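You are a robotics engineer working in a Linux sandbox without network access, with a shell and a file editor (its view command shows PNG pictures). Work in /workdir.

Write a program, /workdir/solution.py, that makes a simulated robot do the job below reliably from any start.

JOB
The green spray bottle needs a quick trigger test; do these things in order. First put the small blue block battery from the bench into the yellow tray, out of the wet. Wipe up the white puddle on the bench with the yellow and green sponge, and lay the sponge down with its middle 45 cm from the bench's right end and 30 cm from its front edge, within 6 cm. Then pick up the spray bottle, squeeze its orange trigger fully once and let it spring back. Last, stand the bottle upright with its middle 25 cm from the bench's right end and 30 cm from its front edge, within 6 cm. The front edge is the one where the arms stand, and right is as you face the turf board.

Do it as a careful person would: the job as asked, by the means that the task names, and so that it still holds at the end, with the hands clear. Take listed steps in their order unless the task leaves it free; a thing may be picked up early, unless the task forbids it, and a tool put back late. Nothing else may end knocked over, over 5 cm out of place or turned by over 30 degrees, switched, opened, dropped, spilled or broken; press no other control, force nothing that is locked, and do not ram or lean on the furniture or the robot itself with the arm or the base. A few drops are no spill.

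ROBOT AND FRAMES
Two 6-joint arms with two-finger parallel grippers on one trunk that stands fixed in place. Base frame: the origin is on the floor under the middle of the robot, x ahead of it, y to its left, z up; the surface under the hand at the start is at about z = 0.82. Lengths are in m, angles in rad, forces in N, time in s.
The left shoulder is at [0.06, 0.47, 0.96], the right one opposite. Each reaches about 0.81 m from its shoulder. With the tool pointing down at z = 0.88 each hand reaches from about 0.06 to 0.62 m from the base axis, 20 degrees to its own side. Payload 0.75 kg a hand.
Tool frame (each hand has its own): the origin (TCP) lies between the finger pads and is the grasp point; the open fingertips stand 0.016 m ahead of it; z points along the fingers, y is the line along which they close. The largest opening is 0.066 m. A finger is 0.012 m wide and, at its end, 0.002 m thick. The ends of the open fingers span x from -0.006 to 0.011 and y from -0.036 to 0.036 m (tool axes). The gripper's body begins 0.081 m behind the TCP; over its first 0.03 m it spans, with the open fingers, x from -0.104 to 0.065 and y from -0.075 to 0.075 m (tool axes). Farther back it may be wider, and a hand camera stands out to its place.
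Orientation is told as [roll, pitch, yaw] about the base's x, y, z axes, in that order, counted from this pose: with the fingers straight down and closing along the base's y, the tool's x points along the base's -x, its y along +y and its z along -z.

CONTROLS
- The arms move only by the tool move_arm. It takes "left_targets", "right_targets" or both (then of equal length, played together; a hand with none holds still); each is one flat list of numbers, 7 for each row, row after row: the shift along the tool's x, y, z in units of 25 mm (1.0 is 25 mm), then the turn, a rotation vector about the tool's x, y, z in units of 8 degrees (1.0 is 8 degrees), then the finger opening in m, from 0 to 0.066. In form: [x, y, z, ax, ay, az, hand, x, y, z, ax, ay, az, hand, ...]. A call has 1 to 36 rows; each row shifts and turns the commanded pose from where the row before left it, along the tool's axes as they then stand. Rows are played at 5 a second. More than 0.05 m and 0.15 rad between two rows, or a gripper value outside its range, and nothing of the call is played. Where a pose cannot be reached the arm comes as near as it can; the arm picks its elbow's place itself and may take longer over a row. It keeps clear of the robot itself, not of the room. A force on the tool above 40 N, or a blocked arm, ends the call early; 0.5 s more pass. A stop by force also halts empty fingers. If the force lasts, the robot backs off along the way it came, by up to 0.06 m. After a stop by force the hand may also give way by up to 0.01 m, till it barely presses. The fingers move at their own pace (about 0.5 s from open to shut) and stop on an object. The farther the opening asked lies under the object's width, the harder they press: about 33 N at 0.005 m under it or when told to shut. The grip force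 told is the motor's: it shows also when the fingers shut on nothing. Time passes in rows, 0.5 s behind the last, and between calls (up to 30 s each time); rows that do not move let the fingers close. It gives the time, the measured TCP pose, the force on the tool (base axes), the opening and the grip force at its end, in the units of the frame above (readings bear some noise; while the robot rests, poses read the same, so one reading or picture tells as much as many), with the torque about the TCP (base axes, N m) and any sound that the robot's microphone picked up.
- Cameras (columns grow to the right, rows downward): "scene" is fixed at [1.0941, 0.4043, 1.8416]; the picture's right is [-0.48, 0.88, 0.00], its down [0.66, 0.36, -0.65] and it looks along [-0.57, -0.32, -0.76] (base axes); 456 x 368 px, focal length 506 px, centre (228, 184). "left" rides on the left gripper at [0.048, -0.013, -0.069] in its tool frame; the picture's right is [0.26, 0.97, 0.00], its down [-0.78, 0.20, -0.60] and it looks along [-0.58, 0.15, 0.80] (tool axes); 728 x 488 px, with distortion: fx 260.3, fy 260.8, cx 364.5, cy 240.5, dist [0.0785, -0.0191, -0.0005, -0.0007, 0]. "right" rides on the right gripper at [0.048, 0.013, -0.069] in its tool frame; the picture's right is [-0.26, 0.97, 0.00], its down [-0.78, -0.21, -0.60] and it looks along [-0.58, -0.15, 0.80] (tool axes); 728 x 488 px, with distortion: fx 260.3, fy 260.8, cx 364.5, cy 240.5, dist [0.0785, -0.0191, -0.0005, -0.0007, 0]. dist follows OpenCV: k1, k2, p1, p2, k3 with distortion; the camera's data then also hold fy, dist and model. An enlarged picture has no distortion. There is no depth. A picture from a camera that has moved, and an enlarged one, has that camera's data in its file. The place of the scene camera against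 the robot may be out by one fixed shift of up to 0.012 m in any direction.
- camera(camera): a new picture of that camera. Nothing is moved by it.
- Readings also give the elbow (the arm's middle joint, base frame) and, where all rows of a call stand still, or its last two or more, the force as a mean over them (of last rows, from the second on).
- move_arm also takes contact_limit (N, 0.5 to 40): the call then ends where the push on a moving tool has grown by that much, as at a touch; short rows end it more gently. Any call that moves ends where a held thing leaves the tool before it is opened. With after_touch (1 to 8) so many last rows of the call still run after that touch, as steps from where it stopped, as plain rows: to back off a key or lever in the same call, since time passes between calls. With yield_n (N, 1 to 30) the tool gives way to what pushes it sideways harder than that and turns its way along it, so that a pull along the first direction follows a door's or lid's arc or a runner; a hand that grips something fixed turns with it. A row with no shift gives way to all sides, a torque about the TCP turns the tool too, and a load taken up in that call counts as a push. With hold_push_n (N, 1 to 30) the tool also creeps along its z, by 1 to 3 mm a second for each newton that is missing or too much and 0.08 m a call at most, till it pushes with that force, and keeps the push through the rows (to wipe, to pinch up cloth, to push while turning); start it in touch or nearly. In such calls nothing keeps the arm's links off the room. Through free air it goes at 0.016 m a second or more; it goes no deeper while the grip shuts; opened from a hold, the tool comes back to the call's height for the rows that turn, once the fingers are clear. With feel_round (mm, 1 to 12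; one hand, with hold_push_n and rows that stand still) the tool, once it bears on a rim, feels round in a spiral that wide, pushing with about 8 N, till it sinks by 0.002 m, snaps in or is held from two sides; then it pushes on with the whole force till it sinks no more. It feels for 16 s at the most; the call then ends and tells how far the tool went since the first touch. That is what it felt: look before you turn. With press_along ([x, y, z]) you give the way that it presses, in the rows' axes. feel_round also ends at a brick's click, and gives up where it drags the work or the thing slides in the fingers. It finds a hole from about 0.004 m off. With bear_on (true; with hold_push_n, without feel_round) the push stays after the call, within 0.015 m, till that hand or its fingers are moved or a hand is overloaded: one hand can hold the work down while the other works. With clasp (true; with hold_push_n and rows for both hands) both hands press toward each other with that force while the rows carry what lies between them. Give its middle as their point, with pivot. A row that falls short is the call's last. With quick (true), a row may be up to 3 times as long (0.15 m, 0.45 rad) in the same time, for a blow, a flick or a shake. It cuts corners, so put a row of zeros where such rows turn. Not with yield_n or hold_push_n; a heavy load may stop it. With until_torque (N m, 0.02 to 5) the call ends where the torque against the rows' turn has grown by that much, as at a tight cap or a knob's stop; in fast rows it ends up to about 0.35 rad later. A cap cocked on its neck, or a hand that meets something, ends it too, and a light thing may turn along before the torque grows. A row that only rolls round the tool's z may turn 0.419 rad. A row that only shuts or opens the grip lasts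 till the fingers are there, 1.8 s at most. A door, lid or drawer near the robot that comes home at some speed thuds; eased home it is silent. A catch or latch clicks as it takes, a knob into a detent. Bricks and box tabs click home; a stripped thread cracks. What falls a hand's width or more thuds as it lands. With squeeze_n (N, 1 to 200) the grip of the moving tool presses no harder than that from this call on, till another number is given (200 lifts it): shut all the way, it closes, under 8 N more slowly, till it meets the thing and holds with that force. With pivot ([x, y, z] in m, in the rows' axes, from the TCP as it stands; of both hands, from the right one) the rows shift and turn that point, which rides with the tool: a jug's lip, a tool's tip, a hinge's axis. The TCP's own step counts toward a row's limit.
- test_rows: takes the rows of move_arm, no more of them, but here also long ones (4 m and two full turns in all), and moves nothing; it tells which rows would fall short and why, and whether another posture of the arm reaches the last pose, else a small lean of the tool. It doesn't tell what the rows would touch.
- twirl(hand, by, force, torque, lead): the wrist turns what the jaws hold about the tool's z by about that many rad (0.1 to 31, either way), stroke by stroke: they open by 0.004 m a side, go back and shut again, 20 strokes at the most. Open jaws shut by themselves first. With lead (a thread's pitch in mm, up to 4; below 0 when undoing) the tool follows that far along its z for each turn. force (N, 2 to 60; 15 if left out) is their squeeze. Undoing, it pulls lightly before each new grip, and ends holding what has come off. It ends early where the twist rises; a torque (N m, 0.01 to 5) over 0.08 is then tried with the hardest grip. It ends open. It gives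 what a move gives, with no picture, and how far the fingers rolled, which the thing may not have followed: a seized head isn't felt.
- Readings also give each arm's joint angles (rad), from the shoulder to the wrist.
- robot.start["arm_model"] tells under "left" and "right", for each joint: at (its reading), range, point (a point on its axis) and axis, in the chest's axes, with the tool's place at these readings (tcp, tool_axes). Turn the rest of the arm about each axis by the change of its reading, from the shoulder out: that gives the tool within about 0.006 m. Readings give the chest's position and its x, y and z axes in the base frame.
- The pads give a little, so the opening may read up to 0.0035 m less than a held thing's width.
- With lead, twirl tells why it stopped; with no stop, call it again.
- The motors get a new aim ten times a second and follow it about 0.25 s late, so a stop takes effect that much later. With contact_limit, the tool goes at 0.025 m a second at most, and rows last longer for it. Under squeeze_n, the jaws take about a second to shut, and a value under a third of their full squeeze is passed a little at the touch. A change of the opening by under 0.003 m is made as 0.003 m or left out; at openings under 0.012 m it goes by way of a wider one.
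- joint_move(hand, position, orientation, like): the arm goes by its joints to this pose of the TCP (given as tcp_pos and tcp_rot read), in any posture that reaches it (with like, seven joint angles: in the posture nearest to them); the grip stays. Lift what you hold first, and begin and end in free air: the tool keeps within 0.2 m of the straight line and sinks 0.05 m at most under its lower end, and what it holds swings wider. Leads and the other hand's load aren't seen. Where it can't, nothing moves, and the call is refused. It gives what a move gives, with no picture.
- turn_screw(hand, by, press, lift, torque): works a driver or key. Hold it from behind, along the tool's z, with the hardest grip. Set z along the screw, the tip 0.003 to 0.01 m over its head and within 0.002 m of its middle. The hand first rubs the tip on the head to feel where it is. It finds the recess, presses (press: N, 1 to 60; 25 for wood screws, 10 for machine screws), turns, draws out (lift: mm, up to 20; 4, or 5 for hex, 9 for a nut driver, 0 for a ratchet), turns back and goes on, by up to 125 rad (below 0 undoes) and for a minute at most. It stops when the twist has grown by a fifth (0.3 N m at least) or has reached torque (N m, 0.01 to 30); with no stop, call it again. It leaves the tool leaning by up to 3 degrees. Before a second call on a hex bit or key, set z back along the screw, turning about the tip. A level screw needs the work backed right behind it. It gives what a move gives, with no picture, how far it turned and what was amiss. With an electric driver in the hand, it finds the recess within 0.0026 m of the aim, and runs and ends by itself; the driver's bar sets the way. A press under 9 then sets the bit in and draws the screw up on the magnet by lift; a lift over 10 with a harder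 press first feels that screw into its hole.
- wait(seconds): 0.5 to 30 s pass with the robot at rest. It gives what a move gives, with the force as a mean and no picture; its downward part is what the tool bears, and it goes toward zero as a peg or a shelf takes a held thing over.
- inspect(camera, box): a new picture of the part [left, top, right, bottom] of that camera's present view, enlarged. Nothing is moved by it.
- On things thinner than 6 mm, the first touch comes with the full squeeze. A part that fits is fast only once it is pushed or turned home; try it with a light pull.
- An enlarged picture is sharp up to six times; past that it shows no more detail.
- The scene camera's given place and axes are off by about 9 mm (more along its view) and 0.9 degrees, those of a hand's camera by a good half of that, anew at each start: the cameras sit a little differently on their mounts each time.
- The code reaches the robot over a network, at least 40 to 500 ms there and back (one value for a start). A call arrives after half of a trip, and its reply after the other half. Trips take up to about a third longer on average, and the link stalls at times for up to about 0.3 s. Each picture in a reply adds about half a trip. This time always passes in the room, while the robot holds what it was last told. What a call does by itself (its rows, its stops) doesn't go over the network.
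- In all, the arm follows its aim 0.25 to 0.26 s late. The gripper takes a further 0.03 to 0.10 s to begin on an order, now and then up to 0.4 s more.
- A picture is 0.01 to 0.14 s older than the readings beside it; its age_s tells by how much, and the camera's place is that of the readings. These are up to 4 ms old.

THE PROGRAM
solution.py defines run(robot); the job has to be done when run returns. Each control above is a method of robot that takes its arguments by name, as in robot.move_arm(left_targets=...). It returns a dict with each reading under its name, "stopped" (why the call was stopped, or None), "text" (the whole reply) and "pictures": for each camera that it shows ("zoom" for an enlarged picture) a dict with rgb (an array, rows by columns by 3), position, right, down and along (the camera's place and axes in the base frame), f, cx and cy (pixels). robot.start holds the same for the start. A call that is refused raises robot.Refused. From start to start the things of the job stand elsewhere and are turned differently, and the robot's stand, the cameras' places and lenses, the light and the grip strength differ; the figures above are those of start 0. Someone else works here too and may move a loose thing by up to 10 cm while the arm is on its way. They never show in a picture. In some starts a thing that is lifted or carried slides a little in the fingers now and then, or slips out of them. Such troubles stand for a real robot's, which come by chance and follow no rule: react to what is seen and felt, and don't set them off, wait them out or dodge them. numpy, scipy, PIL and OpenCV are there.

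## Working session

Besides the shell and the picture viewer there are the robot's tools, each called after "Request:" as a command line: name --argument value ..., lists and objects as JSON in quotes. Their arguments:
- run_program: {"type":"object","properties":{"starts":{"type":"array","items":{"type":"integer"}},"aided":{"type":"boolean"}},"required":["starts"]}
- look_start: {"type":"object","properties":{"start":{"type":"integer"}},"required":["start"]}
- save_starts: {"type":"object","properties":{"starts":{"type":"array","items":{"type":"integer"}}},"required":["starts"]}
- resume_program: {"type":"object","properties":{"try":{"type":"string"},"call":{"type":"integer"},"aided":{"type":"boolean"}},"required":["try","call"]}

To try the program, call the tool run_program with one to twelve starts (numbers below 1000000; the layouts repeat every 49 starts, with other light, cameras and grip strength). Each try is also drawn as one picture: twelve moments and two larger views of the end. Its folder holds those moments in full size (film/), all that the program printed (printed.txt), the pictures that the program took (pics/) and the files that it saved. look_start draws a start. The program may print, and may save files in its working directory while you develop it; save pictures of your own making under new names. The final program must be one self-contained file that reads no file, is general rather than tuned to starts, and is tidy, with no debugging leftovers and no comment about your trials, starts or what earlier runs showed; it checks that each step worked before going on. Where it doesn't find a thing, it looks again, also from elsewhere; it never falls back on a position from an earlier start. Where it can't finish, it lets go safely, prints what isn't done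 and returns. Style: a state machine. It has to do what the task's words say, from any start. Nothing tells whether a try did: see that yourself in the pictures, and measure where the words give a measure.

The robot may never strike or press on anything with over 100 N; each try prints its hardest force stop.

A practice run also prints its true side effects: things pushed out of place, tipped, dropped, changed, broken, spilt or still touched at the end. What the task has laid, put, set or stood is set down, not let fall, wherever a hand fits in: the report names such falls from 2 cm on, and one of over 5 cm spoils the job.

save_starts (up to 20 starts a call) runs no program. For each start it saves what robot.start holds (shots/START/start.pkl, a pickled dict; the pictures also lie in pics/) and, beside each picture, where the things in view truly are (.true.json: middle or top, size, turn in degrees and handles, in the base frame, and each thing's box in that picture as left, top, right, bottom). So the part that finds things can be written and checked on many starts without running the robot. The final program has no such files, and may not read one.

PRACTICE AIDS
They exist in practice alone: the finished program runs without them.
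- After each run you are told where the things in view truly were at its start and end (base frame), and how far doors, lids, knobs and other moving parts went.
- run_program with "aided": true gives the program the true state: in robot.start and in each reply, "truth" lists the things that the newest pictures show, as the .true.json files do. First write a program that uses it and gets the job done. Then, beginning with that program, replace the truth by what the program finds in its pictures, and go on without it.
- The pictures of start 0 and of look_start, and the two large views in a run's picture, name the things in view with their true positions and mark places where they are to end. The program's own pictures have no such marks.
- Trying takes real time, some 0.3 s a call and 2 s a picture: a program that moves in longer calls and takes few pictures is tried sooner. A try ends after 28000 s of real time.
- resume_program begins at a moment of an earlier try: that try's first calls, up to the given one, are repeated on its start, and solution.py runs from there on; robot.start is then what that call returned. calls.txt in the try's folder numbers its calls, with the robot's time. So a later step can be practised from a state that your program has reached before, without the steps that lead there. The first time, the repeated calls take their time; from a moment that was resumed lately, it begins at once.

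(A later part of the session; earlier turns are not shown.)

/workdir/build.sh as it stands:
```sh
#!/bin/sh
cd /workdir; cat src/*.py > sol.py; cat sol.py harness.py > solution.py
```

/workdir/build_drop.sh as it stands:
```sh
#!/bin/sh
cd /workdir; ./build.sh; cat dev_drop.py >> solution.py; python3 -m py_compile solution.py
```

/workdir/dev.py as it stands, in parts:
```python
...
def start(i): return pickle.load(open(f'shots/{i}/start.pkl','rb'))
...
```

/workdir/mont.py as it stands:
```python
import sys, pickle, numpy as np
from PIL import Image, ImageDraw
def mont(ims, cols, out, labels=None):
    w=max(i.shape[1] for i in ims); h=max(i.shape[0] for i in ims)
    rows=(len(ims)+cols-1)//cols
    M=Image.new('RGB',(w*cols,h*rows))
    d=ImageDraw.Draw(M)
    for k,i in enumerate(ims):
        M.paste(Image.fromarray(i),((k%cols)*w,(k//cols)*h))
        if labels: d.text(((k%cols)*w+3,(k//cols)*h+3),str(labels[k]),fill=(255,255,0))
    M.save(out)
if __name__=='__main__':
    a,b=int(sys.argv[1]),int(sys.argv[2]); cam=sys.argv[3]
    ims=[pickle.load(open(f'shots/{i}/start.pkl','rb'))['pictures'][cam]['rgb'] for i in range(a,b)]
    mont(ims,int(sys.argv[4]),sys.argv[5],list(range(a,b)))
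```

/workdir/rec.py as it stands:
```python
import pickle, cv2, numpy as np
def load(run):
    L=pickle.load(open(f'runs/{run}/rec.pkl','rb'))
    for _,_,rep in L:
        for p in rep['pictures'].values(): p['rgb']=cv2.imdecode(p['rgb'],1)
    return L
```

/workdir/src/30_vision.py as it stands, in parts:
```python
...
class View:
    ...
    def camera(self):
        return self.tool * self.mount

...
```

```bash
cd /workdir; cat src/40_arm.py; sed -n 60,90p runs/031_start213/calls.txt | cut -c1-160
```

```text
# ---------------------------------------------------------------- arms

class Linkage:
    """The reach of one arm: where its elbow and wrist lie for a pose of the tool."""

    def __init__(self, model, chest):
        points = chest(model['point'])
        self.shoulder = points[1]
        self.upper = np.linalg.norm(points[3] - points[1])
        self.fore = np.linalg.norm(points[5] - points[3])
        self.hand = np.linalg.norm(chest(model['tcp']) - points[5])
        self.range = np.array(model['range'])
        self.most_stretch = 0.965
        self.joints = list(zip(points, np.array(model['axis']) @ chest.R.T, model['at']))

    def jacobian(self, angles, point):
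        """How a point of the tool shifts and turns with each of the six joints that move."""
        frame, columns = WORLD, []
        for (pivot, axis, zero), angle in zip(self.joints, angles):
            pivot, axis = frame(pivot), frame.R @ axis
            columns.append(np.concatenate([cross(axis, point - pivot), axis]))
            rotation = turn(axis * (angle - zero))
            frame = Pose(pivot - rotation @ pivot, rotation) * frame
        return np.delete(columns, 2, axis=0).T

    def bearing(self, point):
        return float(np.arctan2(point[1] - self.shoulder[1], point[0] - self.shoulder[0]))

    def stretch(self, pose):
        """How straight the arm is, from 0 to 1."""
        return float(np.linalg.norm(pose.backed(self.hand).p - self.shoulder) / (self.upper + self.fore))

    def solve(self, pose):
        """Elbow, wrist, and the wrist's twist, bend and roll."""
        y, z = pose.R[:, 1], pose.R[:, 2]
        wrist = pose.p - self.hand * z
        span = wrist - self.shoulder
        length = np.linalg.norm(span)
        out = heading(self.bearing(wrist))
        cosine = (self.upper ** 2 + length ** 2 - self.fore ** 2) / (2 * self.upper * length)
        rise = np.arctan2(span[2], span @ out) + np.arccos(np.clip(cosine, -1, 1))
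        elbow = self.shoulder + self.upper * (np.cos(rise) * out + np.sin(rise) * UP)
        forearm = (wrist - elbow) / np.linalg.norm(wrist - elbow)
        side = np.array([-out[1], out[0], 0.0])
        below = cross(side, forearm)
        sign = 1.0 if z @ below >= 0 else -1.0
        bend = sign * np.arccos(np.clip(z @ forearm, -1, 1))
        twist = np.arctan2(sign * (z @ side), sign * (z @ below))
        hinge = np.cos(twist) * side - np.sin(twist) * below
        roll = np.arctan2(cross(hinge, y) @ z, hinge @ y)
        return elbow, wrist, twist, bend, roll

    def slack(self, pose):
        """How far the pose lies within reach, roughly in metres; below zero it is out of reach."""
        _, wrist, _, bend, roll = self.solve(pose)
        return min((self.most_stretch - self.stretch(pose)) * (self.upper + self.fore),
                   np.linalg.norm((wrist - self.shoulder)[:2]) - 0.12,
                   0.2 * (self.range[5, 1] - 0.04 - bend), 0.2 * (abs(bend) - 0.2),
                   0.2 * (self.range[6, 1] - 0.06 - abs(roll)))

    def smooth(self, poses):
        """Whether the wrist stays bent down and rolls without a jump along these poses."""
        bends, rolls = np.array([self.solve(pose)[3:] for pose in poses]).T
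        return bends.min() > 0 and np.abs(np.diff(rolls)).max() < 1.5

    def between(self, start, end):
        """The way from one pose to another as a function of 0..1; the wrist turns the way its range allows."""
        swing = wrap(end.azimuth - start.azimuth)
        rolled = self.solve(end)[4] - self.solve(start)[4]
        if abs(rolled + swing - wrap(self.bearing(end.p) - self.bearing(start.p))) > np.pi:
            swing -= np.sign(swing) * 2 * np.pi
        rest = turn_vector((turn_z(swing) @ start.R).T @ end.R)
        angle = abs(swing) + np.linalg.norm(rest)
        return (lambda share: Pose(start.p + share * (end.p - start.p),
                                   turn_z(share * swing) @ start.R @ turn(share * rest))), angle


class Hand:
    """One hand: what it was told, what it reads, and by how much it truly lies off its readings."""

    def __init__(self, robot, side):
        self.robot, self.side, self.twin = robot, side, None
        chest = Pose(robot.start['chest position'], np.array(robot.start['chest axes']).T)
        self.linkage = Linkage(robot.start['arm_model'][side], chest)
        self.reply = robot.start
        self.aim = self.read
        self.opening = OPEN
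        view = View(robot.start['pictures'][side])
        self.mount, self.mount_found, self.wood = self.read.inverse() * view.camera, False, view.wood
        self.error = np.zeros(6)
        self.aim_known = True
        self.mishaps = []
        self.clicks = 0
        # By how much each joint's aim has to lead it against friction, going down and going up in angle.
        self.lead = np.array([[-0.0025, -0.018, -0.011, -0.004, -0.006, -0.003],
                              [0.003, 0.015, 0.004, 0.003, 0.002, 0.003]])

    @property
    def read(self):
        rot = Rotation.from_euler('xyz', self.reply[self.side + '_tcp_rot']).as_matrix()
        return Pose(self.reply[self.side + '_tcp_pos'], rot @ TOOL_DOWN)

    @property
    def width(self):
        return float(self.reply[self.side + '_grip_width'])

    @property
    def holding(self):
        return self.width > 0.01 and self.reply[self.side + '_gripper_force'] > 1.5

    @property
    def pose(self):
        """The best guess at the tool's true pose."""
        return nudged(self.read, self.error)

    def as_read(self, pose):
        return nudged(pose, -self.error)

    def blocks(self):
        """This gripper and its forearm as obstacles for the other arm."""
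        elbow, wrist = self.linkage.solve(self.read)[:2]
        return [block(self.pose, (-0.1, -0.075, -self.linkage.hand), (0.065, 0.075, -0.075))] + [
            block(WORLD, point - 0.04, point + 0.04) for point in np.linspace(wrist, elbow, 4)]

    def play(self, aims):
        """Plays one row for each aim, and goes on after a stop that was a false alarm."""
        alarms = 0
        while aims:
            batch, rows = aims[:36], []
            for last, aim in zip([self.aim] + batch, batch):
                step = last.inverse() * aim
                rows += [*(step.p / 0.025), *(turn_vector(step.R) / np.radians(8)), self.opening]
            reply = self.robot.move_arm(**{self.side + '_targets': [float(x) for x in rows]})
            stopped, played = self._arrived(reply, batch[-1]), len(batch)
            if stopped:
                alarms += 1
                if alarms > 8 or not self._false_alarm(stopped):
                    raise Setback(f'the {self.side} arm {stopped}')
                nearest = np.argmin([np.linalg.norm(aim.p - self.aim.p) for aim in batch])
                played = min(nearest + 2, len(batch))
            aims = (self.steps(self.aim, aims[played - 1], 0.02) if stopped else []) + aims[played:]

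    def _arrived(self, reply, aim):
        """Takes over a reply; gives why the arm was stopped, if it was."""
        self.reply = self.twin.reply = reply
        self.aim = aim
        self.clicks += 'heard: click' in reply['text']
        for hand in (self, self.twin):
            if reply['stopped'] or f'{hand.side} hand out of reach' in reply['text']:
                hand.aim, hand.aim_known = hand.read, False
        return reply['stopped']

    def _false_alarm(self, stopped):
        """Near its full stretch the arm's own friction reads as a large force, and foam may seem to slip."""
        if 'left the tool' in stopped:
            return self.holding
        return 'force' in stopped and self.linkage.stretch(self.read) > 0.935

    def steps(self, start, end, pace):
        way, angle = self.linkage.between(start, end)
        count = max(1, int(np.ceil(max(np.linalg.norm(end.p - start.p) / pace, angle / min(0.13, 8 * pace)))))
        return [way((k + 1) / count) for k in range(count)]

    def move(self, *poses, pace=0.03):
        """Goes through the poses; pace is the length of a row."""
        aims = [self.aim]
        for pose in poses:
            aims += self.steps(aims[-1], self.as_read(pose), pace)
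        self.play(aims[1:])

    def swing(self, pose):
        """Goes to a pose by the joints, which lets the wrist pass through its straight position."""
        wanted = self.as_read(pose)
        like = list(self.reply[self.side + '_joint angles'][:4]) + list(self.linkage.solve(wanted)[2:])
        reply = self.robot.joint_move(
            hand=self.side, position=wanted.p.tolist(), like=[float(angle) for angle in like],
            orientation=Rotation.from_matrix(wanted.R @ TOOL_DOWN).as_euler('xyz').tolist())
        self.aim_known = True
        if self._arrived(reply, wanted):
            raise Setback(f"the {self.side} arm {reply['stopped']}")

    def creep(self, pose, pace=0.005, floor=-np.inf):
        """Goes a short way exactly, each joint aiming ahead by its friction; above the floor that is learnt anew."""
        wanted, read = self.as_read(pose), self.read
        jacobian = self.linkage.jacobian(self.reply[self.side + '_joint angles'], read.p)
        inverse = np.linalg.pinv(jacobian, 0.004)
        travel, lag = inverse @ gap(wanted, read), inverse @ gap(self.aim, read)
        way = (travel > 0).astype(int)
        lead = self.lead.copy()
        lead[:, 1] -= 0.15 * max(0.0, np.linalg.norm((read.p - self.linkage.shoulder)[:2]) - 0.3) ** 2
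        ahead = jacobian @ np.where(np.abs(travel) > 0.001, lead[way, range(6)], np.clip(lag, *lead))
        aims = [read] + self.steps(read, wanted, pace)
        aims.insert(-1, aims[-2].toward(aims[-1], 0.7))
        aims = [nudged(aim, ahead) for aim in aims]
        self.play(self.steps(self.aim, aims[0], 0.04) + aims[1:])
        if self.pose.p[2] > floor:
            moved, lag = inverse @ gap(self.read, read), inverse @ gap(self.aim, self.read)
            for k in np.flatnonzero(np.abs(travel) > 0.002):
                stuck = moved[k] / travel[k] < 0.3
                miss = np.clip(lag[k] + stuck * 0.004 * np.sign(travel[k]) - lead[way[k], k], -0.016, 0.016)
                self.lead[:, k] += miss * np.where(np.arange(2) == way[k], 0.55, 0.0 if stuck else 0.25)

    def settle(self, pose, tolerance=0.0013, pace=0.005, floor=-np.inf):
        for _ in range(3):
            self.creep(pose, pace, floor)
            if np.abs(self.pose.p - pose.p).max() < tolerance:
                break

    def touch_down(self, pose, deepest=0.035):
        """Lowers the hand onto what lies under it, expected at pose, till it no longer follows its aim."""
        self.settle(pose.raised(0.015), 0.003, 0.008, pose.p[2] + 0.009)
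        self.creep(pose.raised(0.006), 0.004, np.inf)
        for height in np.arange(-0.001, -deepest, -0.007):
            before = self.pose.p[2]
            self.creep(pose.raised(height), 0.004, np.inf)
            if before - self.pose.p[2] < 0.004 and self.pose.p[2] - pose.p[2] - height > 0.004:
                self.play([self.aim.raised(0.005)])
                return
        raise Setback('nothing was felt under the hand')

    def rub(self, start, end, press):
        """Slides what is held along the bench, with the aim so far under it that the arm presses lightly."""
        count = int(np.linalg.norm(end.p - start.p) / 0.035) + 1
        for share in np.arange(1, count + 1) / count:
            self.creep(start.toward(end, share).raised(-press), 0.008, end.p[2] + 0.005)
            note('stroke', 1000*(self.pose.p - start.toward(end, share).p))

    def grip(self, opening):
        self.opening = float(np.clip(opening, 0.0, OPEN))
        self.play([self.aim] * 3)

    def look(self):
        """A new view from this hand's camera, with the fingers masked out."""
        view = View(self.robot.camera(camera=self.side)['pictures'][self.side], self.wood)
        if not self.mount_found:
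            self._find_mount(view)
        view.tool, view.mount = self.pose, self.mount
        view.hide(fingers(self.width), self.mount.inverse(), 3)
        return view

    def _find_mount(self, view):
        """Sees from the fingers' outlines where the camera truly sits on the hand."""
        given, seen = self.mount, view.seen
        view.hide(fingers(self.width, [FINGER_ROOT]), given.inverse(), 30)
        fit = fit_edges(view, fingers(self.width, [BLADE]), lambda values: nudged(given, values).inverse(),
                        [0.005] * 6, (35, 25, 16, 10, 6, 4, 4))
        view.seen = seen
        if fit.share > 0.7 and len(fit.edges[0]) > 100:
            self.mount, self.mount_found = nudged(given, fit.values), True
60 106.3 s camera
61 111.2 s move_arm
62 111.3 s camera
63 114.0 s move_arm
64 114.0 s camera
65 116.5 s move_arm
66 117.9 s move_arm
67 119.7 s move_arm
68 119.7 s camera
69 123.2 s move_arm
70 124.8 s move_arm
71 126.7 s move_arm
72 129.3 s move_arm
73 130.1 s joint_move
74 130.9 s joint_move
75 132.5 s move_arm
76 132.6 s camera
77 135.6 s move_arm
78 135.6 s camera
79 138.3 s move_arm
80 138.4 s camera
81 141.7 s move_arm
82 143.7 s move_arm
83 143.8 s camera
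84 146.7 s move_arm
85 146.8 s camera
86 150.1 s move_arm
87 151.7 s move_arm
88 151.8 s camera
89 154.7 s move_arm
90 154.8 s camera
```

```bash
cd /workdir; cat >> dev_drop.py <<'EOF'
_run2 = run
def run(robot):
    if 'left' not in robot.start.get('pictures', {}):
        pics = {s: robot.camera(camera=s)['pictures'][s] for s in ('left', 'right', 'scene')}
        robot.start['pictures'] = pics
    _run2(robot)
EOF
./build_drop.sh; cat runs/033_start213/printed.txt | tail
```

```text
  File "solution.py", line 2060, in run
    Job(robot).run()
    ~~~^^^^^^^
  File "solution.py", line 1516, in __init__
    self.left, self.right = Hand(robot, 'left'), Hand(robot, 'right')
                            ~~~~^^^^^^^^^^^^^^^
  File "solution.py", line 796, in __init__
    view = View(robot.start['pictures'][side])
                ~~~~~~~~~~~~~~~~~~~~~~~^^^^^^
KeyError: 'left'
```

Request:
resume_program --try "031_start213" --call 74

```text
start 213: the program ran to its end; ended at 194 s after 51 calls; force stops 0; side effects: plug tipped; sponge was laid on the spill, not wiped over it; picture: runs/035_start213/film.png
truly, at the start (base frame, m): block battery middle [0.516, -0.091, 0.828], turned -19.0 degrees; samples tray middle [0.514, 0.284, 0.84], turned -57.0 degrees; sponge middle [0.408, 0.098, 0.836]; bench top top [0.615, 0.32, 0.82], turned -90.0 degrees; small spray bottle trigger middle [0.405, -0.281, 1.0], turned to -0.0 degrees (shut 0.0, open 20.0); small spray bottle middle [0.436, -0.284, 0.932], turned -6.0 degrees; barbed tee middle [0.51, 0.248, 0.831], turned -57.0 degrees; barbed elbow middle [0.474, 0.304, 0.831], turned -58.0 degrees; filter head middle [0.7, -0.18, 0.917], turned -90.0 degrees; sprinkler cap with the brown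 nozzle middle [0.705, -0.085, 0.946], turned -90.0 degrees; barbed end stop middle [0.56, 0.267, 0.831], turned -67.0 degrees; pipe offcut middle [0.38, 0.4, 0.828], turned -90.0 degrees; barbed joiner middle [0.525, 0.326, 0.831], turned -49.0 degrees; sprinkler riser with the brown nozzle middle [0.705, -0.085, 0.9], slid to -0.0 (shut 0.0, open 0.08)
truly, at the end (base frame, m): block battery middle [0.524, 0.277, 0.831], turned 78.0 degrees; samples tray middle [0.517, 0.283, 0.84], turned -58.0 degrees; sponge middle [0.408, 0.097, 0.836]; bench top top [0.615, 0.32, 0.82], turned -90.0 degrees; small spray bottle trigger middle [0.405, -0.281, 1.0], turned to -0.0 degrees (shut 0.0, open 20.0); small spray bottle middle [0.436, -0.284, 0.932], turned -6.0 degrees; pipe offcut middle [0.38, 0.4, 0.828], turned -90.0 degrees; barbed elbow middle [0.477, 0.302, 0.831], turned -58.0 degrees; barbed joiner middle [0.528, 0.325, 0.831], turned -50.0 degrees; barbed tee middle [0.513, 0.246, 0.831], turned -58.0 degrees; barbed end stop middle [0.576, 0.267, 0.831], turned -51.0 degrees
truly, parts that move: small spray bottle trigger turns from 0 (shut) to 20 (open) degrees: -0 at the start, -0 to -0 on the way, -0 at the end; sprinkler riser with the brown nozzle slides from 0 (shut) to 80 (open) mm: -0 at the start, -0 to -0 on the way, -0 at the end; sprinkler riser with the green nozzle slides from 0 (shut) to 45 (open) mm: -0 at the start, -0 to -0 on the way, -0 at the end
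not done: wipe up the puddle
not done: lay the sponge in its place
not done: squeeze the trigger
not done: stand the bottle in its place
```

View /workdir/runs/035_start213/film.png

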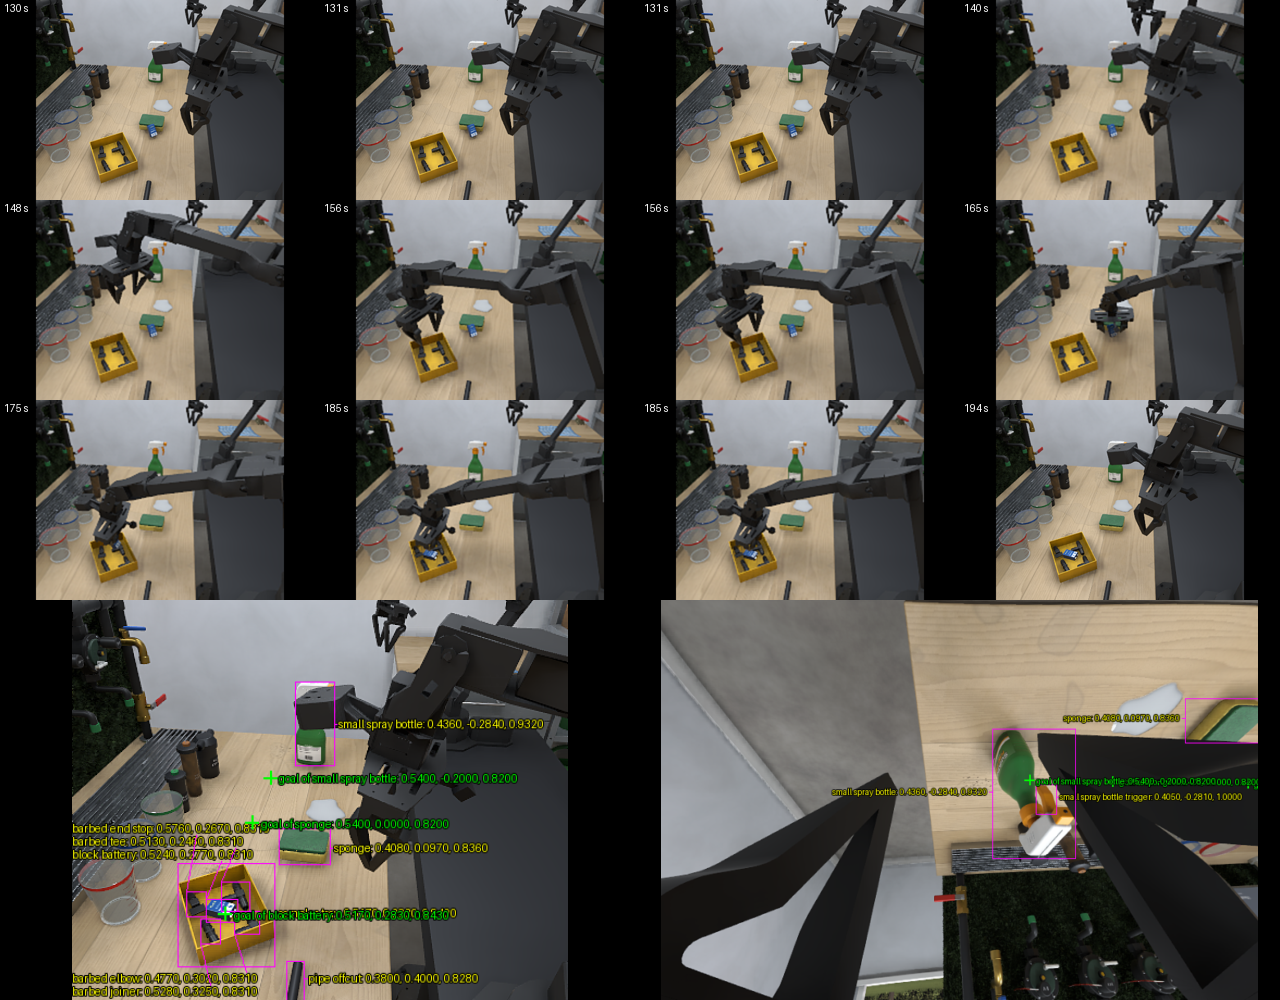

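```bash
cd /workdir; ls runs/035_start213 runs/031_start213; grep -v "^  #" runs/035_start213/log.txt | cut -c1-260; cat runs/031_start213/printed.txt
```

```text
runs/031_start213:
calls.txt
film
film.png
pics
printed.txt
solution.py

runs/035_start213:
calls.txt
film
film.png
log.txt
pics
printed.txt
rec.pkl
solution.py
survey {'tray': [0.514, 0.289, 122.252], 'sponge': [0.408, 0.101, -2.476], 'bottle': [0.445, -0.282, 173.525]} [19.1, 29.7, 33.1, 0.0, 0.0] 0.238 -0.45 (738, [0.38, -0.046]) [[0.0027, -0.1, 2.1, -2.4, True], [0.0018, 3.1, -4.2, -0.3, True]]
tumbled [0.401 0.153 0.856] [0.402 0.153 0.849] [ 0.354 -0.044  0.934] 0.109
locate tray [0.514 0.287] moved [ 0.4 -2.3] 1.2 score 11.9 err [1.4 1.1 1.6] [ 4.7 -3.  -0.3]
battery plan left 66.7 az-24 ln15
locate battery [0.402 0.155] moved [0.  1.9] -0.573 score 7.2 err [ 1.4  1.1 -1.7] [ 5.  -2.8 -0.3]
locate battery [0.404 0.152] moved [ 1.9 -2.1] -0.468 score 5.9 err [ 1.4  1.1 -0.4] [ 5.2 -2.9 -0.3]
in hand battery 0.706 [-2.8 -0.4 -0.9] [ -4.6  -0.1 -25.4]
tray plan 2.1 [0.004 0.004 0.032] az-133 ln15
locate tray [0.522 0.296] moved [7.6 9.5] 0.816 score 4.9 err [1.4 1.1 5.3] [ 6.5 -3.2 -0.3]
locate tray [0.516 0.289] moved [-5.6 -7.6] -0.086 score 10.4 err [1.4 1.1 1.6] [ 4.7 -2.2 -0.3]
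in hand battery 0.721 [ 1.  -0.1 -1.3] [-0.192  0.152  0.285]
locate tray [0.516 0.286] moved [-0.1 -2.7] -0.714 score 10.9 err [1.4 1.1 2.1] [ 4.7 -2.3 -0.3]
cpu 6.6
pick_battery: the battery has left the fingers
stow_battery: the left arm stopped in row 10 (left hand): the held thing left the tool; the commanded pose is now the measured one
not done: put the battery into the tray
not done: wipe up the puddle
not done: lay the sponge in its place
not done: squeeze the trigger
not done: stand the bottle in its place
```

```bash
cd /workdir; cat runs/035_start213/log.txt | cut -c1-200 | tail -48; cat pics.py | head -40
```

```text
survey {'tray': [0.514, 0.289, 122.252], 'sponge': [0.408, 0.101, -2.476], 'bottle': [0.445, -0.282, 173.525]} [19.1, 29.7, 33.1, 0.0, 0.0] 0.238 -0.45 (738, [0.38, -0.046]) [[0.0027, -0.1, 2.1, -2.4,
  #14 150.0 l 6  [0.4483, 0.2012, 0.9281] F [-16.1, 11.1, -2.1] w 0.066 0.1 
  #15 camera {'camera': 'left'}
  #16 151.5 l 4  [0.3843, 0.1237, 0.9282] F [-2.1, 2.8, 1.0] w 0.066 0.0 
  #17 camera {'camera': 'left'}
  #18 152.8 l 3  [0.3799, 0.1893, 0.9215] F [15.4, -13.0, 0.4] w 0.066 0.1 
  #19 camera {'camera': 'left'}
tumbled [0.401 0.153 0.856] [0.402 0.153 0.849] [ 0.354 -0.044  0.934] 0.109
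  #20 155.9 l 6  [0.511, 0.3035, 0.9553] F [-20.2, 6.9, -4.8] w 0.066 0.1 
  #21 camera {'camera': 'left'}
locate tray [0.514 0.287] moved [ 0.4 -2.3] 1.2 score 11.9 err [1.4 1.1 1.6] [ 4.7 -3.  -0.3]
battery plan left 66.7 az-24 ln15
  #22 159.5 l 11  [0.3987, 0.1712, 0.9367] F [15.1, -10.0, 0.4] w 0.056 0.0 
  #23 camera {'camera': 'left'}
locate battery [0.402 0.155] moved [0.  1.9] -0.573 score 7.2 err [ 1.4  1.1 -1.7] [ 5.  -2.8 -0.3]
  #24 161.6 l 7  [0.4009, 0.1573, 0.8854] F [4.4, -2.5, 5.9] w 0.056 0.0 
  #25 camera {'camera': 'left'}
locate battery [0.404 0.152] moved [ 1.9 -2.1] -0.468 score 5.9 err [ 1.4  1.1 -0.4] [ 5.2 -2.9 -0.3]
  #26 164.0 l 8  [0.4017, 0.1518, 0.8567] F [3.8, -1.9, 5.9] w 0.056 0.1 
  #27 165.2 l 3  [0.4022, 0.1539, 0.8555] F [7.3, -6.6, -5.4] w 0.056 0.0 
  #28 166.3 l 3  [0.4021, 0.1509, 0.8586] F [0.1, 0.7, -6.9] w 0.056 0.1 
  #29 167.7 l 3  [0.4022, 0.1505, 0.8593] F [4.5, -1.6, -0.3] w 0.025 31.5 
  #30 169.5 l 6  [0.4018, 0.1515, 0.8816] F [-2.8, 1.4, -9.7] w 0.025 31.4 
  #31 camera {'camera': 'left'}
in hand battery 0.706 [-2.8 -0.4 -0.9] [ -4.6  -0.1 -25.4]
tray plan 2.1 [0.004 0.004 0.032] az-133 ln15
  #32 172.5 l 11  [0.4717, 0.2959, 0.9582] F [-2.7, 0.9, -10.1] w 0.025 31.2 
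  #33 camera {'camera': 'left'}
locate tray [0.522 0.296] moved [7.6 9.5] 0.816 score 4.9 err [1.4 1.1 5.3] [ 6.5 -3.2 -0.3]
  #34 174.6 l 7  [0.5021, 0.2978, 0.9283] F [-16.0, 4.8, -0.5] w 0.025 30.9 
  #35 camera {'camera': 'left'}
locate tray [0.516 0.289] moved [-5.6 -7.6] -0.086 score 10.4 err [1.4 1.1 1.6] [ 4.7 -2.2 -0.3]
  #36 176.6 l 6  [0.5076, 0.2882, 0.894] F [2.0, -0.2, 5.0] w 0.025 31.2 
  #37 camera {'camera': 'left'}
in hand battery 0.721 [ 1.  -0.1 -1.3] [-0.192  0.152  0.285]
  #38 178.5 l 6  [0.511, 0.2875, 0.8653] F [0.4, -0.6, 4.9] w 0.025 30.4 
  #39 180.0 l 5  [0.5109, 0.2895, 0.8579] F [6.3, -2.7, 9.1] w 0.025 31.1 
  #40 181.6 l 5  [0.5139, 0.2885, 0.8572] F [5.0, -0.2, 15.8] w 0.025 30.6 
  #41 182.4 l 1  [0.514, 0.2885, 0.8572] F [-0.7, 0.4, 9.3] w 0.025 30.3 
  #42 183.7 l 3  [0.5103, 0.2889, 0.851] F [0.2, -0.7, 4.0] w 0.035 0.1 
  #43 185.5 l 6  [0.5133, 0.2869, 0.8954] F [-3.3, 1.9, -8.8] w 0.035 0.1 
  #44 187.7 l 8  [0.4985, 0.2903, 0.9609] F [-2.8, 1.3, -9.5] w 0.035 0.1 
  #45 189.1 l 4  [0.5137, 0.3001, 0.9585] F [-20.1, 6.0, -5.7] w 0.066 0.0 
  #46 camera {'camera': 'left'}
locate tray [0.516 0.286] moved [-0.1 -2.7] -0.714 score 10.9 err [1.4 1.1 2.1] [ 4.7 -2.3 -0.3]
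  #47 191.4 l 8  [0.5178, 0.2999, 1.0121] F [-8.5, 3.7, -9.6] w 0.066 0.0 
  #48 194.0 l 10  [0.2754, 0.3992, 1.116] F [9.0, -3.8, 7.4] w 0.066 0.0 
cpu 6.6
import sys
from mont import *
from rec import load
import cv2
run=sys.argv[1]; L=load(run)
k=float(sys.argv[3]) if len(sys.argv)>3 else .5; cols=int(sys.argv[4]) if len(sys.argv)>4 else 4
sel=[]
for s in sys.argv[2].split(','):
    a=s.split('-'); sel+=range(int(a[0]),min(int(a[-1])+1,len(L)))
P=[(f'{n} {c}',p['rgb']) for n in sel for c,p in L[n][2]['pictures'].items()]
mont([cv2.resize(im,None,fx=k*488/im.shape[0],fy=k*488/im.shape[0],interpolation=cv2.INTER_AREA) for _,im in P],cols,'v/z.png',[n for n,_ in P])
```

```bash
cd /workdir; python3 pics.py 035_start213 21,35,37,46 0.9 2
```

```text
(no output)
```

View /workdir/v/z.png

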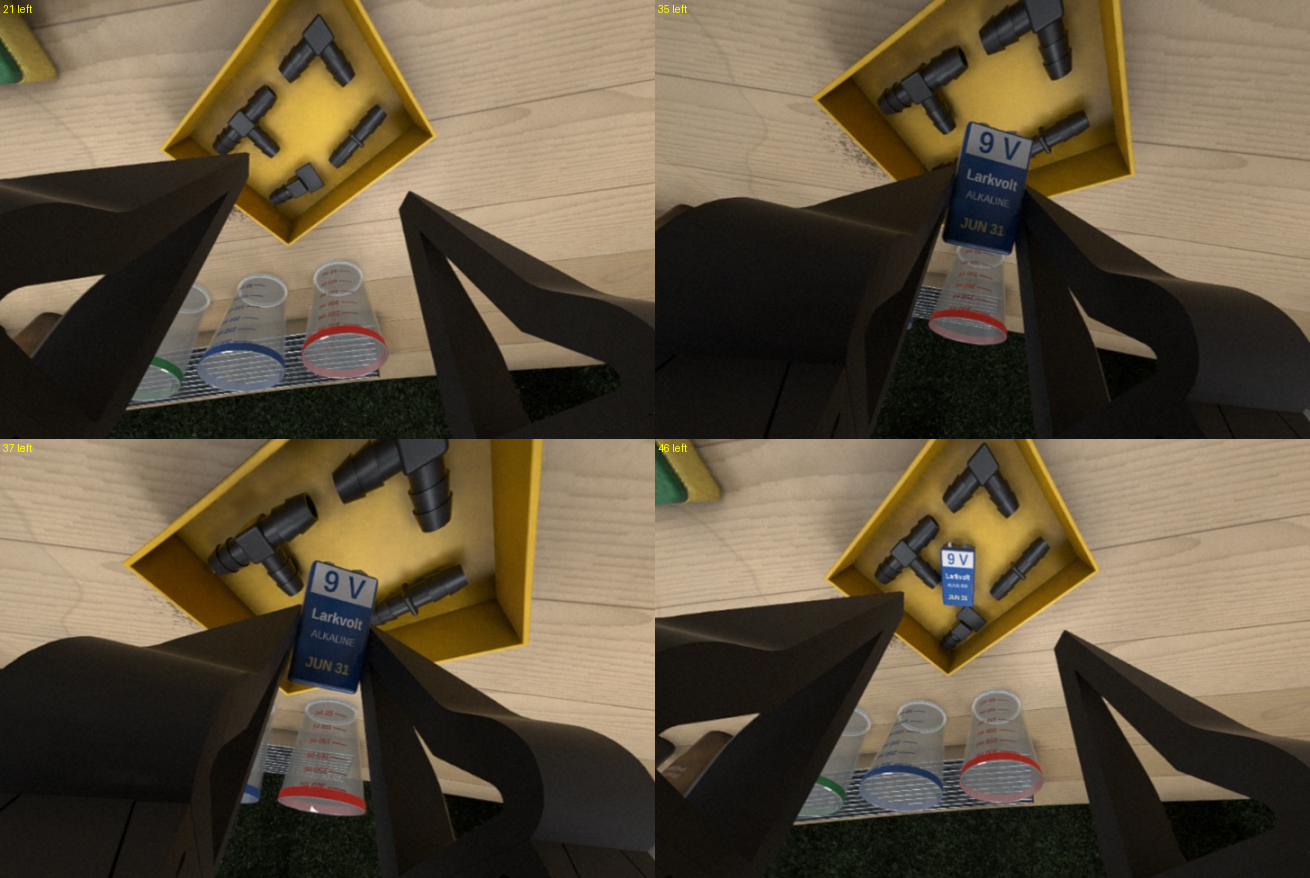

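```bash
cd /workdir; cat src/20_shapes.py; sed -n 1,147p src/10_geometry.py
```

```text
# ---------------------------------------------------------------- shapes
# A shape is a list of convex parts (colour, corners). Its origin is on the bench under its middle.

CELL = box((-0.0223, 0.0223), (-0.013, 0.013), (-0.0085, 0.0085))
BATTERY = [('print', CELL + 0.0085 * UP)]
TRAY = [('yellow', box((-0.075, 0.075), (-0.06, 0.06), (0.0, 0.04)))]
SPONGE = [('yellow', rounded(0.0945, 0.064, 0.0085, (0.002, 0.025))),
          ('green', rounded(0.0945, 0.064, 0.0085, (0.026, 0.0315)))]
# The bottle's x runs from its neck toward the nozzle.
BOTTLE = [('green', np.vstack([oval(0.0816, 0.051, (0.003, 0.079), 2.6), oval(0.072, 0.0475, (0.091,), 2.4),
                               oval(0.0256, 0.0256, (0.138,))])),
          ('green', oval(0.027, 0.027, (0.135, 0.162))),
          ('orange', oval(0.033, 0.033, (0.162, 0.181))),
          ('orange', oval(0.0217, 0.0217, (0.181, 0.1945))),
          ('orange', slab([(0.0395, 0.202), (0.0317, 0.200), (0.0424, 0.1735), (0.0472, 0.1735)], 0.0128)),
          ('orange', slab([(0.0472, 0.1735), (0.0424, 0.1735), (0.0396, 0.1555), (0.0438, 0.1555)], 0.0128)),
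          ('white', slab([(0.044, 0.225), (-0.0233, 0.2215), (-0.030, 0.217), (-0.035, 0.205), (-0.018, 0.192),
                          (0.012, 0.1945), (0.044, 0.204)], 0.023)),
          ('white', slab([(-0.035, 0.205), (-0.040, 0.186), (-0.034, 0.1805), (-0.018, 0.192)], 0.023)),
          ('orange', box((0.045, 0.058), (-0.0075, 0.0075), (0.207, 0.222)))]

# Fallen over, it rests on its shoulder and its head, which then points along x.
FALL = np.radians(95.7)
FALLEN = {f'bottle on its {side} side': Pose([-0.055, 0.0, 0.0333], turn([0.0, FALL, 0.0]) @ turn_z(angle))
          for side, angle in (('right', -np.pi / 2), ('left', np.pi / 2))}
FALLEN_NECK = np.array([0.096, 0.0, 0.0185])
POSTURES = {'bottle', *FALLEN}

# The colour to look for, the height and the size of that colour's patch, the turn after which the thing looks
# the same, the point by which it is held, and the score below which it may have been mistaken for another thing.
Kind = namedtuple('Kind', 'shape colour height size period handle doubtful')
FLAT_BATTERY = Kind(BATTERY, 'blue', 0.012, 0.03, np.pi, (0.0, 0.0, 0.0085), 0)
# The battery's entry is replaced for as long as it lies askew.
KINDS = {'battery': FLAT_BATTERY,
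         'tray': Kind(TRAY, 'yellow', 0.02, 0.125, np.pi, None, 0),
         'sponge': Kind(SPONGE, 'green', 0.03, 0.072, np.pi, (0.0, 0.0, 0.016), 0),
         'bottle': Kind(BOTTLE, 'green', 0.07, 0.08, 2 * np.pi, (0.0, 0.0, 0.2), 3),
         **{name: Kind([(colour, pose(corners)) for colour, corners in BOTTLE], 'green', 0.04, 0.085, 2 * np.pi,
                       FALLEN_NECK, 7) for name, pose in FALLEN.items()}}


def askew_battery(middle):
    """The Kind and the pose on the bench of a battery whose middle is at a pose, however that is turned."""
    upmost = max(*middle.R.T, *-middle.R.T, key=lambda axis: axis[2])
    level = upmost[2] > 0.965
    if level:
        middle = Pose(middle.p, turn(cross(upmost, UP)) @ middle.R)
    across = min(middle.R.T[1:], key=lambda axis: abs(axis[2]))
    pose = Pose.on_bench(*middle.p[:2], np.arctan2(-across[0], across[1]))
    corners = (pose.inverse() * middle)(CELL)
    lowest = corners[:, 2].min()
    # A close fit comes out a little high; what is that near to the bench lies on it.
    corners -= (lowest if lowest < 0.011 else 0.004) * UP
    return FLAT_BATTERY._replace(shape=[('label', corners)], period=np.pi if level else 2 * np.pi,
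                                 handle=corners.mean(axis=0)), pose


# A finger, in the tool's frame, with its pad at y = 0.
BLADE = np.vstack([box((-0.0025, 0.0074), (0.0001, 0.0019), (0.0176,)), box((-0.0211, 0.0217), (0.0052,), (-0.035,)),
                   box((-0.02, 0.0181), (0.0249,), (-0.035,))])
FINGER_ROOT = np.vstack([BLADE[4:], box((-0.028, 0.028), (0.006, 0.027), (-0.046, -0.058)),
                         box((-0.02, 0.02), (0.008, 0.027), (-0.078,))])


def fingers(opening, parts=(BLADE, FINGER_ROOT)):
    """The two fingers as a shape in the tool's frame."""
    return [('dark', (part + [0, opening / 2, 0]) * [1, side, 1]) for side in (1, -1) for part in parts]


FINGERTIP = np.array([0.0074, 0.0, 0.0176])
GRIPPER_BODY = np.vstack([lattice((-0.033, 0.033), (-0.075, 0.075), (-0.1, -0.078), 0.023),
                          lattice((-0.11, -0.05), (-0.025, 0.025), (-0.14, -0.085), 0.028),
                          lattice((0.045, 0.068), (-0.03, 0.03), (-0.095, -0.068), 0.028)])


def finger_points(opening):
    """Points along the edges of both fingers."""
    blade = [BLADE[tip] + share * (BLADE[root] - BLADE[tip])
             for tip, root in ((0, 4), (2, 5), (1, 6), (3, 7)) for share in (0.0, 0.25, 0.5, 0.75)]
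    return np.vstack([corners for _, corners in fingers(opening, (np.array(blade), FINGER_ROOT))])
from collections import Counter, namedtuple
from contextlib import suppress
from functools import partial
from itertools import product

import cv2
import numpy as np
from scipy.spatial import KDTree
from scipy.spatial.transform import Rotation

BENCH_Z = 0.82
UP = np.array([0.0, 0.0, 1.0])
TOOL_DOWN = np.diag([-1.0, 1.0, -1.0])
OPEN = 0.066


class Setback(Exception):
    """A step did not go as planned."""


# ---------------------------------------------------------------- geometry

def turn(vector):
    """Rotation matrix of a rotation vector."""
    return cv2.Rodrigues(np.asarray(vector, float).reshape(3, 1))[0]


def turn_z(angle):
    return turn([0.0, 0.0, angle])


def turn_vector(matrix):
    return Rotation.from_matrix(matrix).as_rotvec()


def wrap(angle, period=2 * np.pi):
    return (angle + period / 2) % period - period / 2


def cross(a, b):
    return np.array([a[1] * b[2] - a[2] * b[1], a[2] * b[0] - a[0] * b[2], a[0] * b[1] - a[1] * b[0]])


def heading(angle):
    return np.array([np.cos(angle), np.sin(angle), 0.0])


def tool_axes(azimuth, lean):
    """Fingers down, their tips swung out toward azimuth by lean; the jaws close across."""
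    return turn_z(azimuth) @ turn([0.0, -lean, 0.0]) @ TOOL_DOWN


class Pose:
    """A place p and axes R."""

    def __init__(self, p, R):
        self.p, self.R = np.array(p, float), np.array(R, float)

    @staticmethod
    def on_bench(x, y, yaw):
        return Pose([x, y, BENCH_Z], turn_z(yaw))

    def __mul__(self, other):
        return Pose(self.p + self.R @ other.p, self.R @ other.R)

    def __call__(self, points):
        return np.asarray(points) @ self.R.T + self.p

    def inverse(self):
        return Pose(-self.R.T @ self.p, self.R.T)

    def shifted(self, shift):
        return Pose(self.p + shift, self.R)

    def backed(self, distance):
        """This pose drawn back along its own z."""
        return self.shifted(-distance * self.R[:, 2])

    def raised(self, height):
        return self.shifted(height * UP)

    def above(self, distance):
        """This pose drawn back halfway between its own z and the vertical."""
        way = UP - self.R[:, 2]
        return self.shifted(distance * way / np.linalg.norm(way))

    def moved(self, values):
        """This pose shifted along the bench and turned about the vertical."""
        return Pose(self.p + [values[0], values[1], 0.0], turn_z(values[2]) @ self.R)

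    def toward(self, other, share):
        return Pose(self.p + share * (other.p - self.p),
                    self.R @ turn(share * turn_vector(self.R.T @ other.R)))

    def angle_to(self, other):
        return float(np.linalg.norm(turn_vector(self.R.T @ other.R)))

    @property
    def yaw(self):
        return float(np.arctan2(self.R[1, 0], self.R[0, 0]))

    @property
    def azimuth(self):
        """The turn about the vertical, told from where the y axis points."""
        return float(np.arctan2(-self.R[0, 1], self.R[1, 1]))


WORLD = Pose(np.zeros(3), np.eye(3))


def nudged(pose, values):
    """A pose shifted by the first three values and turned about its place by the last three."""
    return Pose(pose.p + values[:3], turn(values[3:6]) @ pose.R)


def gap(to, start):
    """The six values by which one pose has to be nudged to reach another."""
    return np.concatenate([to.p - start.p, turn_vector(to.R @ start.R.T)])


def box(x, y, z):
    return np.array([[a, b, c] for a in x for b in y for c in z], float)


def lattice(x, y, z, step=0.02):
    """Points that fill a box."""
    return box(*(np.linspace(low, high, int(np.ceil((high - low) / step)) + 1) for low, high in (x, y, z)))


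def rounded(length, width, radius, heights, steps=5):
    """Corners of a rectangle with round corners at each of the heights."""
    angles = np.linspace(0, np.pi / 2, steps)
    quarter = [(length / 2 - radius * (1 - np.cos(a)), width / 2 - radius * (1 - np.sin(a))) for a in angles]
    return np.array([[sx * x, sy * y, z] for x, y in quarter for sx in (1, -1) for sy in (1, -1) for z in heights])


def oval(length, width, heights, power=2.0, steps=20):
    angles = np.linspace(0, 2 * np.pi, steps, endpoint=False)
    c, s = np.cos(angles), np.sin(angles)
    x = length / 2 * np.sign(c) * np.abs(c) ** (2 / power)
    y = width / 2 * np.sign(s) * np.abs(s) ** (2 / power)
    return np.array([[a, b, z] for a, b in zip(x, y) for z in heights])


def slab(profile, width):
    """An (x, z) outline drawn out along y."""
    return np.array([[x, y, z] for x, z in profile for y in (-width / 2, width / 2)])
```

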